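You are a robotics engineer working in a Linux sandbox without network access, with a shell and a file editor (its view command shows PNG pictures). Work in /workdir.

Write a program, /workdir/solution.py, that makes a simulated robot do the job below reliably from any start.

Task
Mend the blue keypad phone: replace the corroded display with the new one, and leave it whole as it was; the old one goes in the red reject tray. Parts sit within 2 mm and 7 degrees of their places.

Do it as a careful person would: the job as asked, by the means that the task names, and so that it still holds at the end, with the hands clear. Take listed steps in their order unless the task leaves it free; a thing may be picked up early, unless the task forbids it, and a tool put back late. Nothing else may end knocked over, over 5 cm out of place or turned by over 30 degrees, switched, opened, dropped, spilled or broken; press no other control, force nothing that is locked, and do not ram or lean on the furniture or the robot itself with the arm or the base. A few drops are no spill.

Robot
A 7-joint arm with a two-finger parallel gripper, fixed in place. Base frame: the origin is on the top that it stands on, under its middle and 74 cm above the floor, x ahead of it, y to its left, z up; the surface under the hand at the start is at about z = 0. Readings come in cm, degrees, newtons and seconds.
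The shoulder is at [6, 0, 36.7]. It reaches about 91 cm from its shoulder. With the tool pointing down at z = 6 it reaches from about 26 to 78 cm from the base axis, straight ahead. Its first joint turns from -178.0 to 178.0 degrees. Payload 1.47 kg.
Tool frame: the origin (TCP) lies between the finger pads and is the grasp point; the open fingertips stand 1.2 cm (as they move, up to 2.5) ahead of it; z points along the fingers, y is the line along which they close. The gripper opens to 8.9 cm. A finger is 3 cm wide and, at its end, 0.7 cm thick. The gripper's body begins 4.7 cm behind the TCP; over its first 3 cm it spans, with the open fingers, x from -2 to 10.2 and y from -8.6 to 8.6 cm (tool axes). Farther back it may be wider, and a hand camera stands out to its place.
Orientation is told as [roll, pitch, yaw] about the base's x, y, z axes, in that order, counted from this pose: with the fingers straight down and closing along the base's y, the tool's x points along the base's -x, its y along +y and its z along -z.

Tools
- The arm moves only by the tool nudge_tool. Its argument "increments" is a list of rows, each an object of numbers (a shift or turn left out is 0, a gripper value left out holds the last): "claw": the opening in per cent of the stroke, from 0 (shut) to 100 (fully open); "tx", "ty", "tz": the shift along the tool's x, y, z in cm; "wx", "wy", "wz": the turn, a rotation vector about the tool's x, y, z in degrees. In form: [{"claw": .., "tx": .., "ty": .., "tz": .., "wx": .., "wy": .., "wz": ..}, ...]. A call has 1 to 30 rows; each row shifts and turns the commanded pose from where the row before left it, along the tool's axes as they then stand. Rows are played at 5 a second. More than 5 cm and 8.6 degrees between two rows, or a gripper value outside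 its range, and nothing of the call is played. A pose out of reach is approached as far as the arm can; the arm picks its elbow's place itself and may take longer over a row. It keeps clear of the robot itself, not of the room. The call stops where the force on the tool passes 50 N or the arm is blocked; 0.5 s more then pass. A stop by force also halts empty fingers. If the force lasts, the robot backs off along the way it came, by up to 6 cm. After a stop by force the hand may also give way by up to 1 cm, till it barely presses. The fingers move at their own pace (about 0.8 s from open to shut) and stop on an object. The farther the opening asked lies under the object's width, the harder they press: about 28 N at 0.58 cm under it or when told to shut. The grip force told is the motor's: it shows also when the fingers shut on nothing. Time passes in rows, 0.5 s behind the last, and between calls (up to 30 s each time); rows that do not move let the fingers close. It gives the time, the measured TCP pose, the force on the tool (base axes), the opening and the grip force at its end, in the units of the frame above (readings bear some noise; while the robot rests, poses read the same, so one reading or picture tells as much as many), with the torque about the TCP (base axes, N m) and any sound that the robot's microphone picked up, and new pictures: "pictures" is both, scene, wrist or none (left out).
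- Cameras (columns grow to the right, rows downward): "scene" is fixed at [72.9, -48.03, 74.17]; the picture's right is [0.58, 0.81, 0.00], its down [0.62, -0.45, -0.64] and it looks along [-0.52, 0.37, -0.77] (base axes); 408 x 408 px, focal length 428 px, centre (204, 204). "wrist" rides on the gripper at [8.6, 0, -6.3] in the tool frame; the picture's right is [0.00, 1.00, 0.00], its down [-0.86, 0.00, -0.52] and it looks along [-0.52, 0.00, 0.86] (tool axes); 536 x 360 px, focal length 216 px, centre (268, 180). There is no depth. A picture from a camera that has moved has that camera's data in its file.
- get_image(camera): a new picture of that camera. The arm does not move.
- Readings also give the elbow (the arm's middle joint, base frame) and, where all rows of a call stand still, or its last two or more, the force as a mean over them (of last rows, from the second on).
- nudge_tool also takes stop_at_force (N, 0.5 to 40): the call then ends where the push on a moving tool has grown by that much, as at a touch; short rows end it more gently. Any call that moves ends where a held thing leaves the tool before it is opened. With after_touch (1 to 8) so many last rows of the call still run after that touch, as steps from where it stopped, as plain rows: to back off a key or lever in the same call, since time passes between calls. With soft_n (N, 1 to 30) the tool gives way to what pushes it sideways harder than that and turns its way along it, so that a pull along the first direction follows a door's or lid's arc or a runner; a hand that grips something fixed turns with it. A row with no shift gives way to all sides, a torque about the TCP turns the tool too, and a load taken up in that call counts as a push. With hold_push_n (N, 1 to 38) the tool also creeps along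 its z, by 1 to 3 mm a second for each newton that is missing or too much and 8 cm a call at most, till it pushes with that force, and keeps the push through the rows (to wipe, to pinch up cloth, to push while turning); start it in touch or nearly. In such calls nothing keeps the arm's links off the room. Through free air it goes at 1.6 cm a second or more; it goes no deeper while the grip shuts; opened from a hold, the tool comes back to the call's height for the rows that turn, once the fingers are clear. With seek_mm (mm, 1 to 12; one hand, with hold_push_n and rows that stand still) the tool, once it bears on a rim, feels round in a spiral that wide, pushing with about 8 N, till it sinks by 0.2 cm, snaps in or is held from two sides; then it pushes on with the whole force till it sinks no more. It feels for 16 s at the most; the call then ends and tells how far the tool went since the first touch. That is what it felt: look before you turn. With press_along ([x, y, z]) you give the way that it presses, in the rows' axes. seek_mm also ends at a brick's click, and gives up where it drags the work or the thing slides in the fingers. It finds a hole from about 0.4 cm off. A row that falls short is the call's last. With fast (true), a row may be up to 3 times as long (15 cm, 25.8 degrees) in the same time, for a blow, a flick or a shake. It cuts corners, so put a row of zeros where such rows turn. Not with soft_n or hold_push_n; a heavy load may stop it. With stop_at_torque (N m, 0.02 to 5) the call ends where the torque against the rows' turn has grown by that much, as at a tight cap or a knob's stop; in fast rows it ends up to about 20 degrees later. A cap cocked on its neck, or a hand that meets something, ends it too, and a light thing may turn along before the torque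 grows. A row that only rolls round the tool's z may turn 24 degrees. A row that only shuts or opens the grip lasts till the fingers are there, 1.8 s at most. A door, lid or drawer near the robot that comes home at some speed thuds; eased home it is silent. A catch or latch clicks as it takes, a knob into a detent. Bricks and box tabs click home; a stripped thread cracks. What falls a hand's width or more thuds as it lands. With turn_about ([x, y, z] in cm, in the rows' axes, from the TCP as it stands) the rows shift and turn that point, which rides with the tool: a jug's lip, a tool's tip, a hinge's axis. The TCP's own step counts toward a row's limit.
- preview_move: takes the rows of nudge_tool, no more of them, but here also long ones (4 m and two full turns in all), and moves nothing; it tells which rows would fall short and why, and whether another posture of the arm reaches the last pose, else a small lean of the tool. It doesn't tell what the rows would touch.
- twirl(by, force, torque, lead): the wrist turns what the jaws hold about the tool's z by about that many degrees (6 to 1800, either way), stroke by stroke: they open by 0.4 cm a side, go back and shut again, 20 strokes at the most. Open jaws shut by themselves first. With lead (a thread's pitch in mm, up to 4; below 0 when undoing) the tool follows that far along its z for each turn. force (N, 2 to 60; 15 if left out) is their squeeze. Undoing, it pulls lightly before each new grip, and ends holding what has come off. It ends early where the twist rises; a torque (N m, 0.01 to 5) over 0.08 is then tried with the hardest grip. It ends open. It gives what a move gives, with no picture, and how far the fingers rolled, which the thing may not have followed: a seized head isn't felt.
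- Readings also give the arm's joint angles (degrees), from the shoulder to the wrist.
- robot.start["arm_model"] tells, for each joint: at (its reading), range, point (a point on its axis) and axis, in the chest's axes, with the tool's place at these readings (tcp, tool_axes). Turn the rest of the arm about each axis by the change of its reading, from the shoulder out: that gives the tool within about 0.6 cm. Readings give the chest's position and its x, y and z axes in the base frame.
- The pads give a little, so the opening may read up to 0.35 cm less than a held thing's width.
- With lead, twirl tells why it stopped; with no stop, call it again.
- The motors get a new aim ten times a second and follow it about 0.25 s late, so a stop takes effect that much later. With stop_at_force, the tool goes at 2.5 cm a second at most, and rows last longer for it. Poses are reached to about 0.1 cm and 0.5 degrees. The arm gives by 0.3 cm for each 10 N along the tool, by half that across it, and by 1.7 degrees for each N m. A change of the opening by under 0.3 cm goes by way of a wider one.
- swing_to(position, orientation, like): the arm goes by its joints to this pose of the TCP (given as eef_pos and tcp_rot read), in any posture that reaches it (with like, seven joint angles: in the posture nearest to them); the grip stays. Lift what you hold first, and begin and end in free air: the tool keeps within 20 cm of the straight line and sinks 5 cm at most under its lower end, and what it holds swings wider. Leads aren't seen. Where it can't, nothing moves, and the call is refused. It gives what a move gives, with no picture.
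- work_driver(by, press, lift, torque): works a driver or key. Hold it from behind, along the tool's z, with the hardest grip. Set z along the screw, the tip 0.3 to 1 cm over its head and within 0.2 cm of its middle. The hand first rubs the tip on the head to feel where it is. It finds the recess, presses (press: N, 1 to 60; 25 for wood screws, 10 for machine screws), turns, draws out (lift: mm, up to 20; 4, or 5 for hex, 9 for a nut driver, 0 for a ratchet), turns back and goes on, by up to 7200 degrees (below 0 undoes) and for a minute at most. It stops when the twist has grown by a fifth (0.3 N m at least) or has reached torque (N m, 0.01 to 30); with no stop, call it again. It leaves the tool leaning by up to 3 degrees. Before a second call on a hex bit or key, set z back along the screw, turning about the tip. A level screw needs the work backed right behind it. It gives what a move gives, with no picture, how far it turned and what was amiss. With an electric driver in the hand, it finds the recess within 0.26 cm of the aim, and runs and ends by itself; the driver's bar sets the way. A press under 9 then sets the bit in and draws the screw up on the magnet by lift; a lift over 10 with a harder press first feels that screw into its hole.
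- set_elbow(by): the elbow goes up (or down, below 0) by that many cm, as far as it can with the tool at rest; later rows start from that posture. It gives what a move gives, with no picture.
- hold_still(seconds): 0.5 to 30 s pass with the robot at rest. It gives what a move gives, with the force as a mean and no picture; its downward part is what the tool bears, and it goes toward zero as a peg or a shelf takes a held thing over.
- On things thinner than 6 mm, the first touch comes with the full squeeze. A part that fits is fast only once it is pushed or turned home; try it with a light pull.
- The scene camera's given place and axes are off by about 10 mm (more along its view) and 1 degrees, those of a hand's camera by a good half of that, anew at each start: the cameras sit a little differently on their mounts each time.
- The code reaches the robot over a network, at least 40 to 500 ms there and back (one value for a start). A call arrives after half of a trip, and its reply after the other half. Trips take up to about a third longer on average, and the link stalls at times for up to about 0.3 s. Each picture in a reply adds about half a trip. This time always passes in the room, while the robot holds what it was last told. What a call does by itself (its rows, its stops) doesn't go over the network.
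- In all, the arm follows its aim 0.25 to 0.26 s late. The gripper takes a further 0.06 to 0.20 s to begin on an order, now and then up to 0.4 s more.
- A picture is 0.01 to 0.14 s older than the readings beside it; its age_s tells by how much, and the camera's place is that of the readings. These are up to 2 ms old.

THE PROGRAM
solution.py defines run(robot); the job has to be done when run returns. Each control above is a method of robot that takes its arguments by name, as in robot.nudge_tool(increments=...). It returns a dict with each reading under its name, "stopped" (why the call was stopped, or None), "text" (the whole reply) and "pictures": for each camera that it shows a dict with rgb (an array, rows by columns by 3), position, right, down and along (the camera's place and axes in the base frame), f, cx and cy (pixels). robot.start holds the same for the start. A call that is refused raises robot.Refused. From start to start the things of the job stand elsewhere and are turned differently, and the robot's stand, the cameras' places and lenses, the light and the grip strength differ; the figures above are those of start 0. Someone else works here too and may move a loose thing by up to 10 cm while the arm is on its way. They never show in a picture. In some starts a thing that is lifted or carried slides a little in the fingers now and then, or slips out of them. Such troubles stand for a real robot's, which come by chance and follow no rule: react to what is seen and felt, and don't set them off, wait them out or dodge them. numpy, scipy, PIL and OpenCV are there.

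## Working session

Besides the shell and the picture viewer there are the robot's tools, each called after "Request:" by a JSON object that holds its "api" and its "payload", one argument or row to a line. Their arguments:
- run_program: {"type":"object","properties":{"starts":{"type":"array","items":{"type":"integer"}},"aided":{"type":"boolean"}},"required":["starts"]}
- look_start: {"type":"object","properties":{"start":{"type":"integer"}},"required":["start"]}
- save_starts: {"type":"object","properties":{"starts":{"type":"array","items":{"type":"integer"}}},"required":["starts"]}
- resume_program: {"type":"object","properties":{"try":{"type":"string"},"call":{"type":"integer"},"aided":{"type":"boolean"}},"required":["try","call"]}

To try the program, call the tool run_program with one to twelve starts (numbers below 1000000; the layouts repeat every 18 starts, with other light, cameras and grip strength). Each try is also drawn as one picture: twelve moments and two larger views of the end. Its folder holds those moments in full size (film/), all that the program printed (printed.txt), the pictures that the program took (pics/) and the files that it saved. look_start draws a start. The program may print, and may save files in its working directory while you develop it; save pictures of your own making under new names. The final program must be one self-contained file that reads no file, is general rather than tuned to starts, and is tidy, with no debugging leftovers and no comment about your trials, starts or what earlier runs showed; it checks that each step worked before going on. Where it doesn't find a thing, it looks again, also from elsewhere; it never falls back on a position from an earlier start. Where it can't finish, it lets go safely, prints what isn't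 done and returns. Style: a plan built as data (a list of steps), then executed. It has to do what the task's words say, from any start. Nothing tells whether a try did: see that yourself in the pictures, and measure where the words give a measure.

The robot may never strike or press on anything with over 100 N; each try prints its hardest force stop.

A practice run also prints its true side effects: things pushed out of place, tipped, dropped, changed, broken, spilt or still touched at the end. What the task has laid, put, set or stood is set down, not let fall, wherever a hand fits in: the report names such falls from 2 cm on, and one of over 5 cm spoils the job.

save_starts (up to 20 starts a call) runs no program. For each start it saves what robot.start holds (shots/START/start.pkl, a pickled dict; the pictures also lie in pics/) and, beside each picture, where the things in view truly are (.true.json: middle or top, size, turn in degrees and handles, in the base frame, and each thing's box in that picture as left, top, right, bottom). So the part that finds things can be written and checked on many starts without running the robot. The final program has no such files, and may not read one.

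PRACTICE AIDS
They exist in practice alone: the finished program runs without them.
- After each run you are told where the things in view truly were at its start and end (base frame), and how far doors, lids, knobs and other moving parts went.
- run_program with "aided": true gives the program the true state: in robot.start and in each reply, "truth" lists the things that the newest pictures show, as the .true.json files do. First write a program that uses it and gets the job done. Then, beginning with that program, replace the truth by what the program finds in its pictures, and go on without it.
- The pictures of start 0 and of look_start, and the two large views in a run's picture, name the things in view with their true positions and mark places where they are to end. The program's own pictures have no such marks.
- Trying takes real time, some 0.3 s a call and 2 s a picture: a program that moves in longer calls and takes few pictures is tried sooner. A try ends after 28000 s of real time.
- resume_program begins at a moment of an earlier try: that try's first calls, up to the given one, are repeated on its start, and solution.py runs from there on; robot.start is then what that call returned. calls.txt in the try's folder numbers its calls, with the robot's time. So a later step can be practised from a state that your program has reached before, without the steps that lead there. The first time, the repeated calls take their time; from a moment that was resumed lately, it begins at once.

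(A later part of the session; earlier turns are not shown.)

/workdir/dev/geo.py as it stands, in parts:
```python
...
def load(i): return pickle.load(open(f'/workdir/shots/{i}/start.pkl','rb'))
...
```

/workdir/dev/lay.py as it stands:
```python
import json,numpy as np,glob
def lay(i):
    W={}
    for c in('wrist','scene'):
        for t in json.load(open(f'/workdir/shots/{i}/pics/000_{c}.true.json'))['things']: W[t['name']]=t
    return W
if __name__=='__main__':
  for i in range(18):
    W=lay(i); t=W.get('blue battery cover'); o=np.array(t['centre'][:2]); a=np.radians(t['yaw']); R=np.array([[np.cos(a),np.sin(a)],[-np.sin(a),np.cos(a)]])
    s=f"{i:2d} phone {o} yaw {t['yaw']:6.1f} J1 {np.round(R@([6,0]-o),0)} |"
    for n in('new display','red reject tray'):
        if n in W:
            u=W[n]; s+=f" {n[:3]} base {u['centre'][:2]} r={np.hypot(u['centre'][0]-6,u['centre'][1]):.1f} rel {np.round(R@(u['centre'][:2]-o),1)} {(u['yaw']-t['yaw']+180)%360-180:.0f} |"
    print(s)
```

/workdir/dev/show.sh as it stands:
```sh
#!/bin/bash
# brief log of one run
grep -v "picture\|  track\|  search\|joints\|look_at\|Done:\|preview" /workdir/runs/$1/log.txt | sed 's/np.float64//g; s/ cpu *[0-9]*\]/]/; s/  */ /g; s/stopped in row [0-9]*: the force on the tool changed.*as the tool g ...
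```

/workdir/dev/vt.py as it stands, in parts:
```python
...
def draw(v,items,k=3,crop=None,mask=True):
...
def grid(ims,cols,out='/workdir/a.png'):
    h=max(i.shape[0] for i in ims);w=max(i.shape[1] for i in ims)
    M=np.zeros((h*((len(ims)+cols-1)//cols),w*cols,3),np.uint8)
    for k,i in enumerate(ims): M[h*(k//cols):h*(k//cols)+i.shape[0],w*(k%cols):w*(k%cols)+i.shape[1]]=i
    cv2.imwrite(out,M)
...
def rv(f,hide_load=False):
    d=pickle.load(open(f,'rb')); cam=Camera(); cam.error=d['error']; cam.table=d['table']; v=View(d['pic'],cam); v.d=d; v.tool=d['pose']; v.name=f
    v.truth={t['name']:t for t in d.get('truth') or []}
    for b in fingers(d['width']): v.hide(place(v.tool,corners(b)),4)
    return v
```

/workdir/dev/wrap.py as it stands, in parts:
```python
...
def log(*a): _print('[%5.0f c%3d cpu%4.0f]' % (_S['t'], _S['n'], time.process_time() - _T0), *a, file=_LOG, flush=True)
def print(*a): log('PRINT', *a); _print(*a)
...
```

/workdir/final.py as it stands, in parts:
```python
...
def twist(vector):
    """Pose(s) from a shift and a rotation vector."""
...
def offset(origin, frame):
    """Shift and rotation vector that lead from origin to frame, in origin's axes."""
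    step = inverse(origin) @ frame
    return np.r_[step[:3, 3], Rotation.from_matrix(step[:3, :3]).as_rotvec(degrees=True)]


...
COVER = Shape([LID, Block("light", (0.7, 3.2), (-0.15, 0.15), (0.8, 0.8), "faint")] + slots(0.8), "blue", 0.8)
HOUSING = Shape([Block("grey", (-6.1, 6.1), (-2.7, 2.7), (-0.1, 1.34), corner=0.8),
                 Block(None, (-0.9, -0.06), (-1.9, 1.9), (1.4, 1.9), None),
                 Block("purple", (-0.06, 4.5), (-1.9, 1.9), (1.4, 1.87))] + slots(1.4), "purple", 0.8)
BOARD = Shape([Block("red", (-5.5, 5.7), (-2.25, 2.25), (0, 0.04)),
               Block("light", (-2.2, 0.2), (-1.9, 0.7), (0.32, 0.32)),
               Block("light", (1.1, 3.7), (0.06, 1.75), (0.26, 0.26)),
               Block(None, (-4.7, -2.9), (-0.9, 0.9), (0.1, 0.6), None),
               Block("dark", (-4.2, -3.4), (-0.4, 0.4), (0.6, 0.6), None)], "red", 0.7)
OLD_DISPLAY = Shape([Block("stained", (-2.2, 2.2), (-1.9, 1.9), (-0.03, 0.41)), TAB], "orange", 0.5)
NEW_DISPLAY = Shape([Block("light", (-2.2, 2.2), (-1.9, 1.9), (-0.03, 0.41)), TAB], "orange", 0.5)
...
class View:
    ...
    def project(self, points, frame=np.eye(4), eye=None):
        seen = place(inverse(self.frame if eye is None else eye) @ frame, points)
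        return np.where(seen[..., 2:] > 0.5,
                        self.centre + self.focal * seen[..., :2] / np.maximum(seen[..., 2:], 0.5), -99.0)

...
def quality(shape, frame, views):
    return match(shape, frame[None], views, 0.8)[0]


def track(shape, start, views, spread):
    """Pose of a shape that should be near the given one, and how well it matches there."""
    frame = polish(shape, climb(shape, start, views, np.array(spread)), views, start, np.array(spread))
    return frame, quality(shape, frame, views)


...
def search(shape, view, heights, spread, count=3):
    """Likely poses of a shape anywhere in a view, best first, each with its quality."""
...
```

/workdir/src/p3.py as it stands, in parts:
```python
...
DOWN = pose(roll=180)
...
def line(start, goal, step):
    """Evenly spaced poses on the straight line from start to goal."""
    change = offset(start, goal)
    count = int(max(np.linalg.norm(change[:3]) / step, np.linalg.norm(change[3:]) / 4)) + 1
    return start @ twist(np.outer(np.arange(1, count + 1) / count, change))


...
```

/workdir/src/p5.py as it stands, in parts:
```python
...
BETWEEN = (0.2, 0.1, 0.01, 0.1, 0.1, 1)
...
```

```bash
cd /workdir/dev; cat > t28.py <<'E'
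from vt import *
R='/workdir/runs/046_start124/'
ims=[]
for n,sh,who in ((146,OLD_DISPLAY,'corroded display'),(344,NEW_DISPLAY,None),(376,NEW_DISPLAY,None),(505,NEW_DISPLAY,None)):
    v=rv(R+'%03d.pkl'%n); F=v.d['things'][who] if who else v.tool@v.d['load'][1]
    G,q=track(sh,F,[v],BETWEEN); print(n,q,offset(v.tool@DOWN,G))
    c=v.project(np.zeros((1,3)),G)[0].astype(int)
    ims.append(draw(v,[(sh,G)],6,(c[0]-65,c[1]-45,c[0]+65,c[1]+50)))
grid(ims,2)
E
python t28.py
```

```text
146 0.9016035323213734 [-0.09 -0.   -2.59  0.2   0.12  0.1 ]
344 0.6965949509975999 [ 0.05  0.03 -2.55 -0.   -0.01 -0.53]
376 0.7378398004024054 [-0.01  0.09 -2.54 -0.01  0.09 -1.19]
505 0.6634622594493871 [ 0.04  0.   -2.54 -0.    0.01 -0.19]
```

View /workdir/a.png

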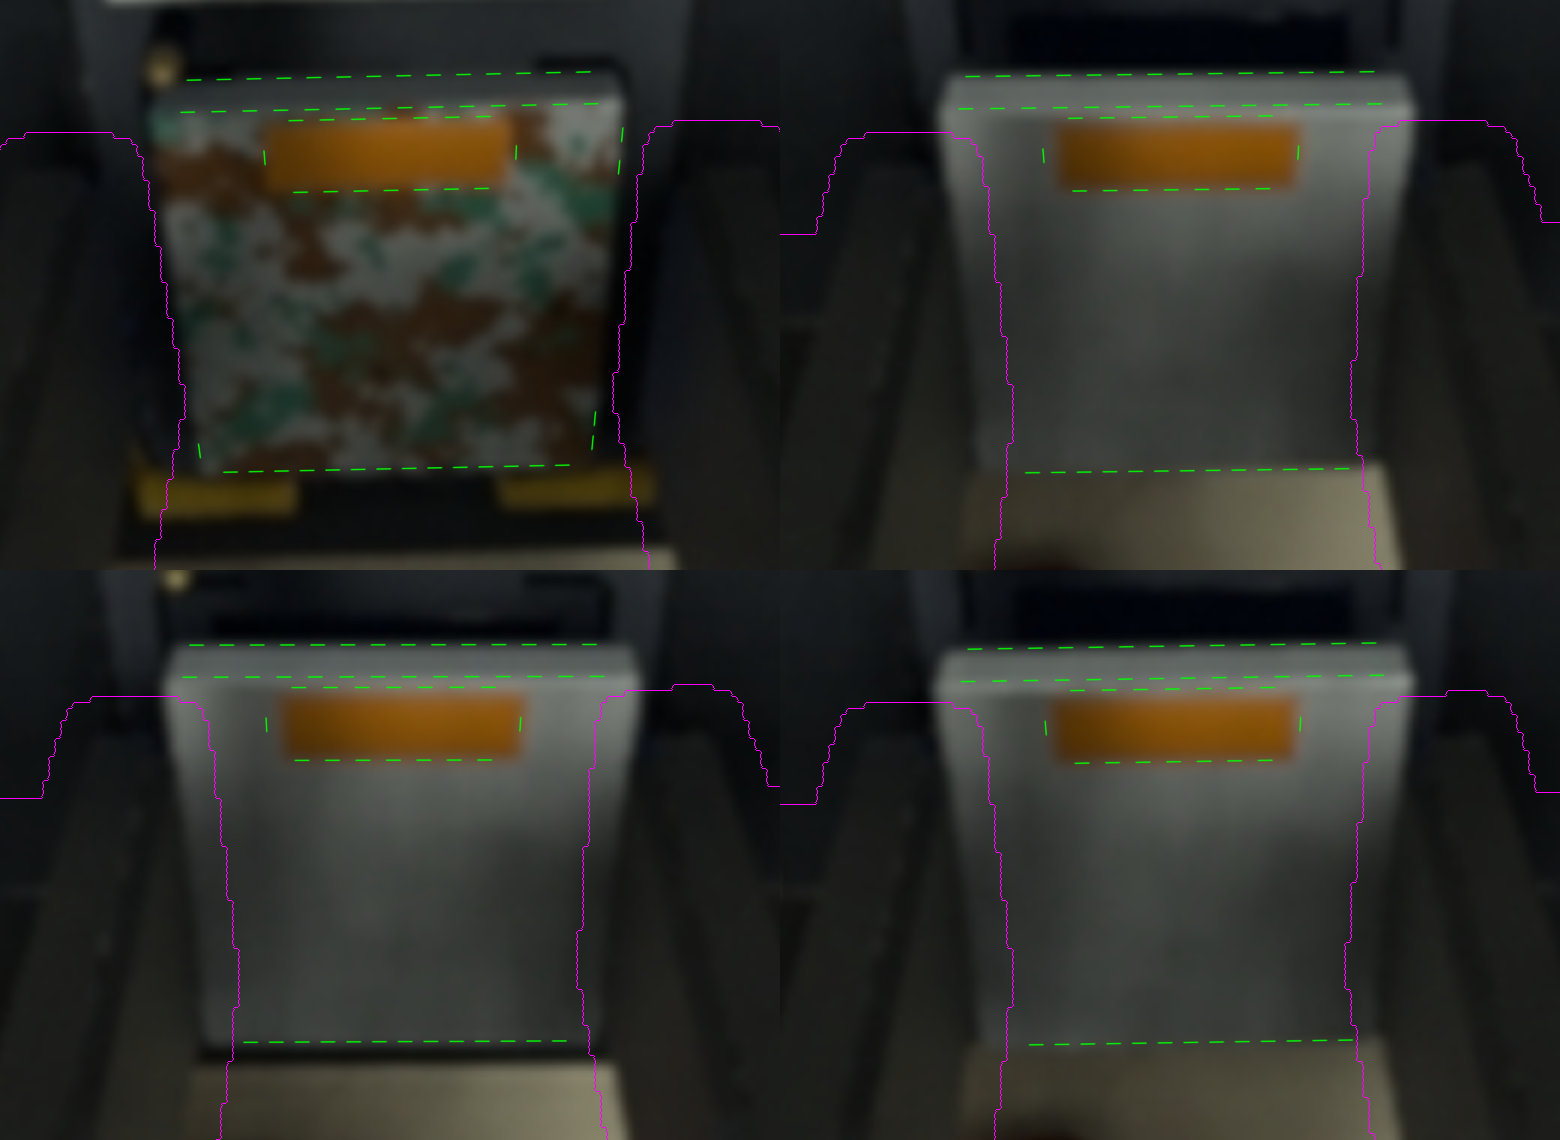

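```bash
cd /workdir/dev; cat > t29.py <<'E'
from vt import *
import re,os
from multiprocessing import Pool
SH={'corroded display':OLD_DISPLAY,'new display':NEW_DISPLAY,'circuit board':BOARD,'inner housing':HOUSING,'battery cover':COVER}
def vec(s): return np.array(s.split(),float)
def one(r):
    part=None; prev=''; seen={}; out=[]; cur=None
    for l in open(r+'/log.txt'):
        m=re.search(r'choose (.*?) (InPhone|OnTable|InTray|OnBattery)',l)
        if m: part=m.group(1)
        m=re.search(r'c *(\d+) cpu.*close_up \[.*?\] vs seen (False|\[.*?\]) in tool \[(.*?)\] w (.*)',l)
        if m and part in ('corroded display','new display','circuit board'):
            v=rv(r+'/%03d.pkl'%int(m.group(1))); old=v.tool@DOWN@twist(vec(m.group(3)))
            q0=quality(SH[part],old,[v])
            v.open[:]=1; v.maps.clear()
            new,q=track(SH[part],old,[v],BETWEEN); d=offset(old,new)
            key='display' if 'display' in part else 'board'
            if m.group(2)=='False': seen[key]=d; out.append((r,key,'seen',d,q0,q,offset(v.tool@DOWN,new)))
            else: cur=(key,d,q0,q,offset(v.tool@DOWN,new))
        m=re.search(r'miss \[(.*?)\] \[(.*?)\]',l)
        if m and 'sink' in prev and part in ('new display','circuit board'):
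            b=vec(m.group(2)); key,d,q0,q,t=cur
            out.append((r,key,'try',b,b+d-seen[key],q0,q,t))
        prev=l
    return out
if __name__=='__main__':
    runs=sorted(sum((glob.glob('/workdir/runs/%s_start*'%a) for a in ('039','040','041','046')),[]))
    res=sum(Pool(os.cpu_count()).map(one,runs),[])
    pickle.dump(res,open('t29.pkl','wb'))
E
nproc; time python t29.py; cat > t30.py <<'E'
import pickle,numpy as np,cv2
np.set_printoptions(precision=2,suppress=True,linewidth=200)
res=pickle.load(open('t29.pkl','rb'))
im=np.full((1000,1500,3),255,np.uint8)
for row,key in enumerate(('display','board')):
    T=[r for r in res if r[1]==key and r[2]=='try']; S=[r for r in res if r[1]==key and r[2]=='seen']
    print(key,len(T),'seen change sd',np.std([s[3] for s in S],axis=0),'q',np.percentile([s[4:6] for s in S],[0,50],axis=0).T.ravel(),'held q',np.percentile([t[5:7] for t in T],[0,50],axis=0).T.ravel())
    print('  held y,yaw sd',np.std([t[7][1] for t in T]),'change sd',np.std([t[4]-t[3] for t in T],axis=0))
    for col,(k,a,b,sa,sb) in enumerate(((3,0,1,1200,1200),(4,0,1,1200,1200),(4,5,1,150,1200))):
        cx,cy=250+500*col,250+500*row
        cv2.line(im,(cx-240,cy),(cx+240,cy),(0,0,0));cv2.line(im,(cx,cy-240),(cx,cy+240),(0,0,0)); cv2.rectangle(im,(cx-120,cy-120),(cx+120,cy+120),(200,200,200))
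        for t in T:
            ok=t[3][2]<0.1; cv2.circle(im,(int(cx+sa*t[k][a]+np.random.randn()*2),int(cy-sb*t[k][b]+np.random.randn()*2)),4,(0,160,0) if ok else (0,0,255),-1)
cv2.imwrite('/workdir/a.png',im)
E
python t30.py
```

```text
2
display 62 seen change sd [0.   0.01 0.   0.   0.02 0.07] q [0.84 0.97 0.85 0.97] held q [0.65 0.8  0.6  0.79]
  held y,yaw sd 0.03172869794719316 change sd [0.   0.04 0.   0.   0.02 0.12]
board 63 seen change sd [0.   0.   0.   0.   0.02 0.02] q [0.85 1.05 0.84 1.04] held q [0.81 0.96 0.77 0.95]
  held y,yaw sd 0.04349248486909799 change sd [0.01 0.01 0.   0.   0.03 0.05]
real	1m31.713s
user	2m47.213s
sys	0m4.571s
```

View /workdir/a.png

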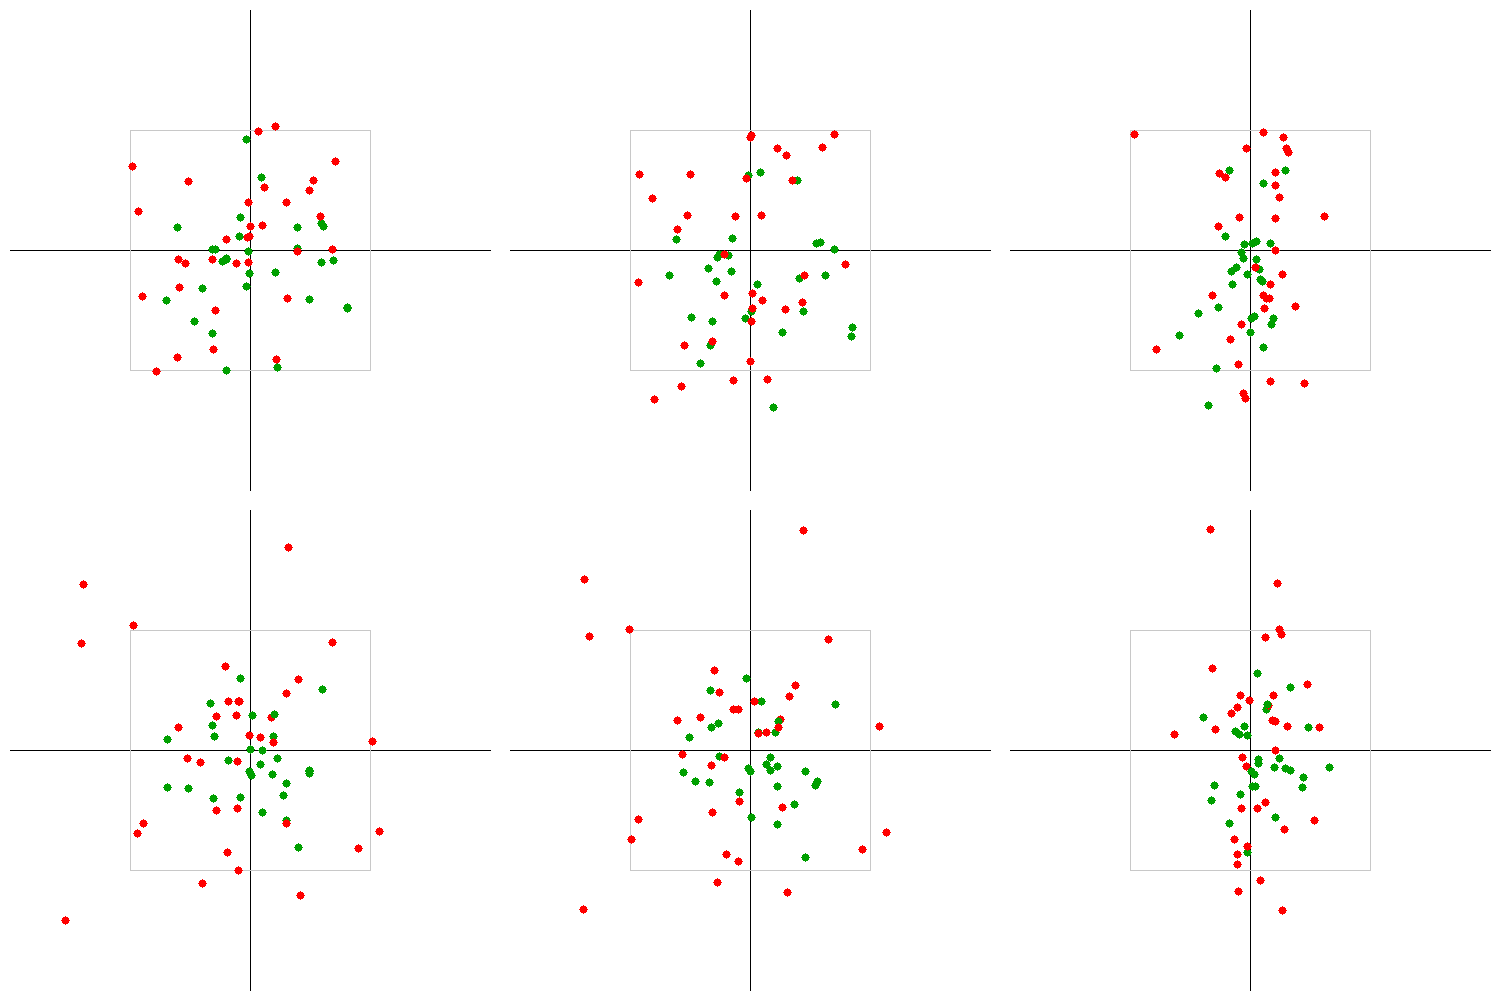

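```bash
cd /workdir/dev; cat > t31.py <<'E'
import pickle,numpy as np
np.set_printoptions(precision=2,suppress=True,linewidth=200)
res=pickle.load(open('t29.pkl','rb')); last=None
for r in res:
    if r[1]!='display': continue
    if r[0]!=last: last=r[0]; print(r[0].split('/')[-1],end=' ')
    if r[2]=='seen': print('seen in tool',r[6][[0,1,5]],'q %.2f %.2f'%r[4:6])
    elif 'start124' in r[0] or 'start45' in r[0] or r[3][2]>.1: print('     ',r[3][[0,1,5]],'->',r[4][[0,1,5]],'z %.2f'%r[3][2],'held',r[7][[0,1,5]],'q %.2f %.2f'%r[5:7])
E
python t31.py
```

```text
039_start12 seen in tool [ -0.07  -0.26 179.92] q 0.91 0.91
039_start13 seen in tool [   0.09   -0.05 -179.99] q 0.92 0.93
      [-0.06 -0.01 -0.1 ] -> [-0.06  0.02 -0.22] z 0.15 held [ -0.73  -0.02 179.98] q 0.99 1.06
039_start3 seen in tool [ -0.01  -0.01 179.92] q 0.87 0.87
039_start5 seen in tool [  0.08   0.14 179.77] q 0.91 0.90
039_start7 seen in tool [  0.01   0.08 179.88] q 0.87 0.86
039_start9 seen in tool [  0.02  -0.03 179.66] q 0.98 0.99
040_start19 seen in tool [   0.05    0.05 -179.41] q 0.92 0.91
040_start20 seen in tool [ -0.05   0.12 179.59] q 0.88 0.87
      [ 0.02 -0.09  0.3 ] -> [ 0.02 -0.11  0.36] z 0.12 held [ -0.05   0.02 179.76] q 0.90 0.96
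040_start22 seen in tool [  -0.06   -0.12 -179.45] q 0.84 0.85
      [0.01 0.02 0.02] -> [ 0.01  0.03 -0.07] z 0.12 held [  0.19   0.03 179.98] q 0.87 0.97
040_start25 seen in tool [  -0.19   -0.04 -179.21] q 0.90 0.91
040_start26 seen in tool [  -0.11   -0.07 -179.91] q 1.03 1.03
040_start27 seen in tool [   0.01   -0.01 -179.91] q 1.03 1.03
040_start32 seen in tool [   0.23   -0.03 -179.9 ] q 0.93 0.93
      [ 0.07 -0.   -0.01] -> [ 0.08 -0.01  0.03] z 0.15 held [   0.06    0.02 -179.98] q 0.74 0.70
040_start33 seen in tool [ -0.02   0.11 179.9 ] q 0.98 0.97
041_start36 seen in tool [-0.09 -0.09  0.29] q 0.97 0.97
041_start38 seen in tool [  0.03  -0.01 179.73] q 0.98 0.99
041_start40 seen in tool [  -0.01    0.02 -179.88] q 0.92 0.91
041_start43 seen in tool [  0.05  -0.02 179.95] q 0.95 0.94
      [0.01 0.1  0.04] -> [0.   0.1  0.09] z 0.13 held [  0.12  -0.   179.94] q 0.88 0.90
041_start45 seen in tool [ -0.09   0.04 179.84] q 1.01 1.02
      [-0.03 -0.07  0.15] -> [-0.03 -0.06  0.19] z 0.08 held [ -0.03  -0.02 179.63] q 0.79 0.73
041_start47 seen in tool [0.01 0.08 0.06] q 1.00 1.01
041_start52 seen in tool [ 0.17  0.21 -0.06] q 1.03 1.04
041_start53 seen in tool [ -0.04   0.08 179.62] q 1.00 1.00
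041_start63 seen in tool [ -0.01  -0.06 179.64] q 1.02 1.03
046_start109 seen in tool [   0.14   -0.08 -179.7 ] q 0.95 0.96
046_start114 seen in tool [  0.05   0.08 179.68] q 0.99 0.99
046_start124 seen in tool [-0.09  0.    0.17] q 0.90 0.91
      [-0.06 -0.03 -0.22] -> [-0.06 -0.08 -0.62] z 0.29 held [ 0.05 -0.01 -0.85] q 0.69 0.66
      [-0.    0.02  0.28] -> [ 0.   -0.04  0.1 ] z 0.15 held [ 0.02  0.03 -1.03] q 0.68 0.65
      [-0.   -0.01 -0.06] -> [ 0.   -0.09 -0.07] z 0.19 held [-0.   -0.01 -1.1 ] q 0.69 0.65
      [-0.    0.01 -0.01] -> [-0.   -0.06 -0.07] z 0.21 held [ 0.04  0.03 -1.09] q 0.69 0.66
      [-0.    0.04  0.01] -> [ 0.   -0.05  0.08] z 0.17 held [-0.01  0.01 -1.05] q 0.74 0.72
      [ 0.01  0.05 -0.03] -> [ 0.01 -0.04  0.12] z 0.23 held [ 0.06  0.   -0.91] q 0.71 0.68
      [0.05 0.05 0.02] -> [ 0.04 -0.04  0.12] z 0.15 held [ 0.03  0.   -0.9 ] q 0.72 0.70
      [-0.01 -0.01 -0.02] -> [-0.02 -0.11  0.15] z 0.18 held [ 0.01 -0.02 -0.98] q 0.71 0.69
      [0.05 0.06 0.13] -> [ 0.04 -0.02  0.22] z 0.13 held [ 0.01  0.03 -1.  ] q 0.72 0.70
      [ 0.07  0.07 -0.47] -> [ 0.07  0.1  -0.76] z 0.23 held [ 0.12  0.03 -0.99] q 0.65 0.60
      [0.03 0.04 0.16] -> [0.02 0.08 0.24] z 0.22 held [ 0.06  0.01 -0.89] q 0.68 0.66
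      [-0.    0.01 -0.02] -> [-0.    0.06  0.17] z 0.20 held [ 0.05 -0.02 -0.95] q 0.68 0.65
      [ 0.06  0.03 -0.23] -> [ 0.06  0.08 -0.03] z 0.23 held [ 0.06 -0.   -0.86] q 0.68 0.64
      [0.   0.04 0.08] -> [0.   0.1  0.21] z 0.24 held [ 0.1  -0.02 -0.61] q 0.70 0.68
      [ 0.04  0.   -0.2 ] -> [ 0.03  0.06 -0.17] z 0.21 held [ 0.1  -0.03 -0.49] q 0.67 0.64
      [-0.05 -0.01 -0.09] -> [-0.05  0.06 -0.21] z 0.26 held [ 0.11  0.02 -0.54] q 0.68 0.65
      [ 0.06 -0.01  0.22] -> [ 0.06 -0.02 -0.03] z 0.06 held [ 0.04 -0.01 -0.36] q 0.66 0.62
046_start126 seen in tool [0.09 0.02 0.08] q 1.00 1.01
046_start40 seen in tool [   0.02    0.04 -179.96] q 0.92 0.93
      [-0.08 -0.1  -0.08] -> [-0.08 -0.12 -0.03] z 0.13 held [ -0.05   0.05 179.8 ] q 0.86 0.94
046_start45 seen in tool [  0.05   0.03 179.95] q 1.02 1.02
      [ 0.03 -0.04  0.29] -> [ 0.03 -0.05  0.32] z 0.33 held [  0.09   0.01 179.89] q 0.74 0.70
      [-0.03 -0.08 -0.26] -> [-0.03 -0.08 -0.15] z 0.20 held [  0.04  -0.01 179.9 ] q 0.78 0.73
      [-0.09  0.03  0.12] -> [-0.08  0.04  0.21] z 0.19 held [  0.07  -0.02 179.76] q 0.76 0.72
      [-0.02  0.01  0.23] -> [-0.01  0.03  0.49] z 0.20 held [   0.01   -0.01 -179.95] q 0.73 0.68
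      [-0.03 -0.01  0.03] -> [-0.02 -0.    0.17] z 0.15 held [  -0.01   -0.   -179.78] q 0.75 0.70
      [-0.06 -0.09 -0.11] -> [-0.06 -0.12 -0.04] z 0.17 held [   0.05    0.03 -179.99] q 0.76 0.70
      [-0.03 -0.05 -0.36] -> [-0.02 -0.04 -0.23] z 0.18 held [  0.02  -0.02 179.83] q 0.74 0.70
      [-0.1   0.07  0.1 ] -> [-0.09  0.06  0.17] z 0.20 held [  0.04  -0.01 179.74] q 0.78 0.74
      [0.02 0.1  0.04] -> [0.03 0.08 0.25] z 0.23 held [   0.01    0.   -179.7 ] q 0.76 0.71
      [0.01 0.06 0.14] -> [0.01 0.06 0.24] z 0.09 held [  0.07  -0.01 179.99] q 0.76 0.72
046_start46 seen in tool [   0.05   -0.05 -179.74] q 0.99 1.00
      [-0.05  0.06  0.18] -> [-0.05  0.03  0.16] z 0.12 held [  -0.01    0.04 -179.78] q 0.85 0.85
046_start63 seen in tool [  -0.02   -0.01 -179.9 ] q 1.04 1.04
```

```bash
cd /workdir; grep -l "seek_mm\|hold_push_n" dev/*.py dev/src_v*/*.py; grep -n "seek_mm\|hold_push_n" dev/*.py | cut -c1-220 | head -20; grep -rl "seek" runs/*/printed.txt | head; dev/show.sh 046_start45 150 | grep -n "sink\|lined\|choose new" | head -30
```

```text
dev/e12.py
dev/e8.py
dev/e12.py:18:            a.take(robot.nudge_tool(increments=[{}]*3,hold_push_n=F,seek_mm=mm)); e2=(a.p-h); f2=a.last['contact_force']
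dev/e8.py:14:        if push: a.last=robot.nudge_tool(increments=[{}]*3+[{'claw':pct(w-.6)}]*5,hold_push_n=push)
45:[ 204 c123] choose new display InPhone ((3.8, -0.45, 0, 0, False, -35, 0, False, 3.3333333333333335), 4.8, 'psi 74', 'OnTable')
57:[ 282 c156] choose new display InPhone ((3.8, -0.45, 0, 0, False, 35, 0, False, 3.3333333333333335), 4.8, 'psi -105', 'OnTable')
67:[ 363 c187] choose new display InPhone ((3.8, 0.15, 0, 0, False, 0, 0, False, 0.0), 4.8, 'psi -55', 'InPhone')
74:[ 391 c206] lined [ 0.01 -0.02 0.03 0.1 0.05 0.29]
75:[ 392 c207] sink True F 2.5 z 4.84
78:[ 398 c212] lined [-0.02 -0. 0.04 -0.1 -0.43 -0.26]
79:[ 399 c213] sink True F 2.5 z 4.72
82:[ 408 c220] lined [-0.02 0.01 0.01 0.1 0.1 0.12]
83:[ 410 c221] sink True F 2.5 z 4.71
86:[ 414 c225] lined [ 0.02 0.01 -0.09 0.1 0.07 0.23]
87:[ 416 c226] sink True F 2.5 z 4.72
90:[ 424 c233] lined [-0.01 -0.01 0.03 -0.4 0.15 0.03]
91:[ 426 c234] sink True F 2.5 z 4.66
94:[ 431 c239] lined [-0. -0.02 -0.03 0.1 -0.08 -0.11]
95:[ 433 c240] sink True F 2.5 z 4.68
98:[ 441 c247] lined [-0. -0.02 -0.04 0.11 -0.09 -0.36]
99:[ 443 c248] sink True F 2.5 z 4.69
102:[ 456 c258] lined [-0.01 0.1 0.03 0.11 -0.07 0.1 ]
103:[ 457 c259] sink True F 2.5 z 4.71
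106:[ 462 c263] lined [-0. 0.03 0.03 0.1 -0.09 0.04]
107:[ 463 c264] sink True F 2.5 z 4.74
112:[ 483 c275] choose new display InPhone ((4.4, 0.15, 0, 0, True, 0, 0, False, 2.0), 4.9, 'psi 87', 'OnTable')
120:[ 512 c294] choose new display InPhone ((3.8, 0.15, 0, 0, False, 0, 0, False, 0.0), 4.8, 'psi -20', 'InPhone')
127:[ 541 c313] lined [-0. 0.03 -0. -0.2 -0.19 0.24]
128:[ 543 c314] sink True F 2.5 z 4.59
140:[ 572 c337] lined [ 0.01 0.01 -0.03 0.3 0.27 -0.24]
141:[ 574 c338] sink True F 2.5 z 4.74
144:[ 585 c347] lined [ 0.02 -0.02 0.06 0.11 -0.13 0.22]
145:[ 587 c348] sink True F 2.5 z 4.52
157:[ 619 c372] lined [ 0.01 -0. -0.04 -0.3 -0.08 -0.22]
```

```bash
cd /workdir; cat dev/e12.py; grep -l "cm since\|first touch" runs/*/*.txt | head -3; for r in runs/01[0-9]*; do head -c 300 $r/printed.txt 2>/dev/null | grep -l . >/dev/null && echo "$r: $(head -3 $r/printed.txt | cut -c1-160 | tr '\n' '|')"; done | head -20; grep " 40[5-9]\.\| 41[0-7]\." runs/046_start45/calls.txt; grep " 65[0-9]\.\| 66[0-6]\." runs/046_start124/calls.txt
```

```text
def run(robot):
    a=Arm(robot); R=a.R.copy(); h=a.p.copy(); log(h)
    a.go(a.p+[0,0,1.2],R,step=0.1)
    def seq(d,n):
        c=np.zeros(3); p0=a.p.copy()
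        for s in [1]*n+[-1]*(2*n)+[1]*n:
            t=a.R.T@(np.array(d)*s); c+=np.array(d)*s
            a.take(robot.nudge_tool(increments=[dict(tx=float(t[0]),ty=float(t[1]),tz=float(t[2]))]))
            log('cmd',c,'got',a.p-p0,a.last['tcp_rot'])
        for i in range(2):
            a.take(robot.hold_still(seconds=2)); log('still',a.p-p0,a.last['tcp_rot'])
    seq([0,.03,0],7); seq([.03,0,0],7); seq([0,0,.03],7)
    def trials(name,h,offs,F,up=0.7,mm=3):
        for dx,dy,da in offs:
            Rr=Rz(da)@R; q=h+[dx,dy,0]
            a.go(q+[0,0,up+.3],Rr); n=a.fine(q+[0,0,up],Rr,n=2); e0=(a.p-h)
            a.go(a.p-[0,0,1.5],step=0.1,stop_at_force=2.5); e1=(a.p-h); t0=a.last['t']
            a.take(robot.nudge_tool(increments=[{}]*3,hold_push_n=F,seek_mm=mm)); e2=(a.p-h); f2=a.last['contact_force']
            log(name,(dx,dy,da),'touch',e1,'seek',e2,f2,'yaw %.1f'%((a.last['tcp_rot'][2]-rpy(R)[2]+180)%360-180),'%.1f s'%(a.last['t']-t0),a.last['stopped'],a.heard)
            a.go(a.p+[0,0,1.3],step=0.13); a.pic('after'); log('   ',a.p,a.T('red circuit board'),a.T('round speaker'))
    trials('board',h,[(.15,0,0),(-.2,0,0),(0,.2,0),(.15,-.15,1),(0,0,0)],5)
runs/014_start16/log.txt
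runs/010_start0:   EVENT 11.7 None ['heard: pop'] [34.94, -10.03, 6.4] 5.56|CHK up blue battery cover inhand [ 0.03 -0.    1.97] yaw -0.1 tilt 0 w 5.56 23.9|CHK over blue battery cover inhand [ 0.02 -0.07  1.95] yaw 0.0 tilt 0 w 5.56 24.3|
runs/010_start11:   EVENT 11.8 None ['heard: pop'] [10.04, -34.96, 6.36] 5.56|CHK up blue battery cover inhand [-0.    0.06  1.88] yaw -0.1 tilt 0 w 5.56 17.0|  EVENT 13.7 stopped in row 2: the arm was blocked (forearm on something outside); the commanded pose is now the measured one ['the forearm leant on something, |
runs/010_start16:   EVENT 8.1 None ['heard: pop'] [34.94, 10.06, 6.37] 5.58|CHK up blue battery cover inhand [-0.09  0.01  1.9 ] yaw 0.0 tilt 0 w 5.58 14.4|CHK over blue battery cover inhand [-0.02  0.05  1.91] yaw 0.0 tilt 0 w 5.58 14.4|
runs/010_start18:   EVENT 10.1 None ['heard: pop'] [34.9, -10.07, 6.46] 5.57|CHK up blue battery cover inhand [-0.09 -0.02  1.93] yaw 0.0 tilt 0 w 5.57 21.3|CHK over blue battery cover inhand [ 0.   -0.01  1.89] yaw 0.0 tilt 0 w 5.57 21.4|
261 405.1 s nudge_tool
262 406.5 s nudge_tool
263 407.8 s nudge_tool
264 409.6 s nudge_tool
265 411.2 s nudge_tool
266 411.2 s get_image
267 412.8 s nudge_tool
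268 414.0 s nudge_tool
269 415.5 s nudge_tool
270 417.1 s nudge_tool
271 417.1 s get_image
436 650.6 s nudge_tool
437 652.2 s nudge_tool
438 653.7 s nudge_tool
439 655.3 s nudge_tool
440 657.0 s nudge_tool
441 658.8 s nudge_tool
442 659.1 s get_image
443 660.8 s nudge_tool
444 662.2 s nudge_tool
445 663.8 s nudge_tool
446 665.4 s nudge_tool
```

```bash
cd /workdir; cut -c1-260 runs/014_start16/log.txt | tail -32
```

```text
cmd [0.   0.   0.15] got [ 0.01 -0.02  0.19] [-0.1, -0.1, -179.9]
cmd [0.   0.   0.12] got [ 0.02 -0.02  0.19] [-0.1, -0.1, -179.9]
cmd [0.   0.   0.09] got [-0.01  0.01  0.07] [-0.1, -0.1, -179.9]
cmd [0.   0.   0.06] got [ 0.01 -0.01  0.08] [-0.1, 0.0, -179.9]
cmd [0.   0.   0.03] got [ 0.   -0.01  0.08] [-0.1, -0.1, -179.9]
cmd [0. 0. 0.] got [ 0.   -0.01  0.08] [-0.1, -0.1, -179.9]
cmd [ 0.    0.   -0.03] got [ 0.01 -0.01 -0.03] [-0.1, 0.0, -179.9]
cmd [ 0.    0.   -0.06] got [ 0.01 -0.01 -0.03] [-0.1, -0.1, -179.9]
cmd [ 0.    0.   -0.09] got [ 0.01 -0.01 -0.03] [-0.1, -0.1, -179.9]
cmd [ 0.    0.   -0.12] got [ 0.01 -0.01 -0.03] [-0.1, -0.1, -179.9]
cmd [ 0.    0.   -0.15] got [ 0.02  0.01 -0.15] [-0.1, -0.1, -179.9]
cmd [ 0.    0.   -0.18] got [ 0.02  0.02 -0.14] [-0.1, 0.0, -179.9]
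cmd [ 0.    0.   -0.21] got [ 0.01  0.02 -0.15] [-0.1, -0.1, -179.9]
cmd [ 0.    0.   -0.18] got [ 0.02  0.02 -0.15] [-0.1, -0.1, -179.9]
cmd [ 0.    0.   -0.15] got [ 0.02  0.02 -0.15] [-0.1, -0.1, -179.9]
cmd [ 0.    0.   -0.12] got [ 0.02  0.02 -0.15] [-0.1, -0.1, -179.9]
cmd [ 0.    0.   -0.09] got [ 0.01  0.02 -0.06] [-0.1, 0.0, -179.9]
cmd [ 0.    0.   -0.06] got [ 0.    0.01 -0.06] [-0.1, -0.1, -179.9]
cmd [ 0.    0.   -0.03] got [ 0.01  0.01 -0.06] [-0.1, 0.0, -179.9]
cmd [0. 0. 0.] got [ 0.01  0.01 -0.06] [-0.1, 0.0, -179.9]
still [ 0.01  0.01 -0.06] [-0.1, 0.0, -179.9]
still [ 0.01  0.01 -0.06] [-0.1, 0.0, -179.9]
board (0.15, 0, 0) touch [ 0.24 -0.04  0.27] seek [ 0.04 -0.04 -0.05] [0.6, -0.6, 1.4] yaw 0.0 8.3 s stopped in row 3: it sank and bears again, or is held from two sides; the commanded pose is now the measured one ['the tool went since the first touch: [-0.2, 
    [35.17  9.92  5.78] red circu [35.2, 9.9, 4.0] yaw 0.0 tilt 0 z [3.7, 4.2] round spe [31.3, 9.9, 4.1] yaw 0.0 tilt 0 z [3.9, 4.4]
board (-0.2, 0, 0) touch [-0.19  0.03  0.26] seek [ 0.    0.06 -0.04] [0.6, -1.4, 0.5] yaw -0.2 9.6 s stopped in row 3: it sank and bears again, or is held from two sides; the commanded pose is now the measured one ['the tool went since the first touch: [0.17,
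    [35.01 10.12  5.79] red circu [35.0, 10.1, 4.0] yaw 0.0 tilt 0 z [3.8, 4.2] round spe [31.1, 10.1, 4.2] yaw 0.0 tilt 0 z [3.9, 4.4]
board (0, 0.2, 0) touch [-0.02  0.11  0.23] seek [ 0.03 -0.04 -0.08] [0.0, 0.3, 0.7] yaw -0.2 8.4 s stopped in row 3: it sank and bears again, or is held from two sides; the commanded pose is now the measured one ['the tool went since the first touch: [0.03, -
    [35.12  9.98  5.73] red circu [35.1, 10.0, 3.9] yaw 0.0 tilt 0 z [3.7, 4.2] round spe [31.2, 10.0, 4.1] yaw 0.0 tilt 0 z [3.9, 4.4]
board (0.15, -0.15, 1) touch [ 0.23 -0.17  0.19] seek [-0.02 -0.47  0.23] [2.0, 0.9, 4.0] yaw -0.4 16.9 s None ['the tool went since the first touch: [-0.25, -0.28, 0.03]']
    [34.73  9.4   5.9 ] red circu [34.7, 9.4, 4.2] yaw 0.0 tilt 2 z [3.8, 4.5] round spe [30.8, 9.4, 4.3] yaw 0.0 tilt 2 z [4.0, 4.6]
board (0, 0, 0) touch [ 0.02 -0.04 -0.08] seek [ 0.05 -0.01 -0.16] [-4.1, 2.9, 9.6] yaw 0.4 17.0 s None ['the tool went since the first touch: [0.03, -0.01, -0.04]']
    [35.36  9.89  5.58] red circu [35.3, 9.9, 3.9] yaw 0.0 tilt 0 z [3.6, 4.1] round spe [31.4, 9.8, 4.0] yaw 0.0 tilt 0 z [3.8, 4.3]
```

```bash
cd /workdir/dev; cat > t28.py <<'E'
from vt import *
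R='/workdir/runs/046_start124/'
ims=[]
for n in (538,540,544,554):
    v=rv(R+'%03d.pkl'%n); print(n,[(k,t['centre'],t['tilt'],t['foot_top_z']) for k,t in v.truth.items() if 'board' in k or 'new' in k or 'speak' in k or 'housing' in k])
    ims.append(draw(v,[],2,(70,0,470,330),mask=False))
grid(ims,2)
E
python t28.py; for n in 559 561 573 583 585; do python - <<E
import pickle
d=pickle.load(open('/workdir/runs/046_start124/$n.pkl','rb')); print($n,[(t['name'],t['centre'],t['tilt'],t['foot_top_z']) for t in d['truth'] if any(k in t['name'] for k in ('circuit','new','speak','housing'))])
E
done
```

```text
538 [('new display', [32.0, 10.0, 2.2], 0, [2.0, 2.5]), ('red circuit board', [35.2, 10.0, 2.9], 3, [2.5, 3.3]), ('round speaker', [31.3, 10.1, 3.0], 3, [2.7, 3.3]), ('grey inner housing', [34.8, -2.0, 0.9], 0, [0.0, 1.7]), ('small parts board', [56.5, 7.8, 0.7], 0, [0.0, 1.3])]
540 [('new display', [32.0, 10.0, 2.2], 0, [2.0, 2.5]), ('red circuit board', [35.2, 10.0, 2.9], 3, [2.5, 3.3]), ('round speaker', [31.3, 10.1, 3.0], 3, [2.7, 3.3]), ('grey inner housing', [34.8, -2.0, 0.9], 0, [0.0, 1.7]), ('small parts board', [56.5, 7.8, 0.7], 0, [0.0, 1.3])]
544 [('new display', [32.0, 10.0, 2.2], 0, [2.0, 2.5]), ('red circuit board', [35.2, 10.0, 2.9], 3, [2.5, 3.3]), ('round speaker', [31.3, 10.1, 3.0], 3, [2.7, 3.3]), ('grey inner housing', [34.8, -2.0, 0.9], 0, [0.0, 1.7]), ('small parts board', [56.5, 7.8, 0.7], 0, [0.0, 1.3])]
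554 [('new display', [32.0, 10.0, 2.2], 0, [2.0, 2.5]), ('red circuit board', [35.2, 10.0, 2.9], 3, [2.5, 3.3]), ('round speaker', [31.3, 10.1, 3.0], 3, [2.7, 3.3]), ('grey inner housing', [35.0, 10.1, 4.6], 4, [3.3, 5.9]), ('small parts board', [56.5, 7.8, 0.7], 0, [0.0, 1.3])]
559 [('new display', [32.0, 10.0, 2.2], 0, [2.0, 2.5]), ('red circuit board', [35.1, 10.0, 2.7], 0, [2.5, 2.9]), ('round speaker', [31.2, 10.1, 2.9], 0, [2.6, 3.1]), ('grey inner housing', [35.0, 10.0, 2.7], 0, [1.9, 3.6])]
561 [('new display', [32.0, 10.0, 2.2], 0, [2.0, 2.5]), ('red circuit board', [35.1, 10.0, 2.7], 0, [2.5, 2.9]), ('round speaker', [31.2, 10.1, 2.9], 0, [2.6, 3.1]), ('grey inner housing', [35.0, 10.0, 2.7], 0, [1.9, 3.6])]
573 [('new display', [32.0, 10.0, 2.2], 0, [2.0, 2.5]), ('red circuit board', [35.1, 10.0, 2.7], 0, [2.5, 2.9]), ('round speaker', [31.2, 10.1, 2.9], 0, [2.6, 3.1]), ('grey inner housing', [35.0, 10.0, 2.7], 0, [1.9, 3.6])]
583 [('new display', [32.0, 10.0, 2.2], 0, [2.0, 2.5]), ('red circuit board', [35.1, 10.0, 2.7], 0, [2.5, 2.9]), ('round speaker', [31.2, 10.1, 2.9], 0, [2.6, 3.1]), ('grey inner housing', [35.0, 10.0, 2.7], 0, [1.9, 3.6])]
585 [('new display', [32.0, 10.0, 2.2], 0, [2.0, 2.5]), ('red circuit board', [35.1, 10.0, 2.7], 0, [2.5, 2.9]), ('round speaker', [31.2, 10.1, 2.9], 0, [2.6, 3.1]), ('grey inner housing', [35.0, 10.0, 2.7], 0, [1.9, 3.6])]
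```

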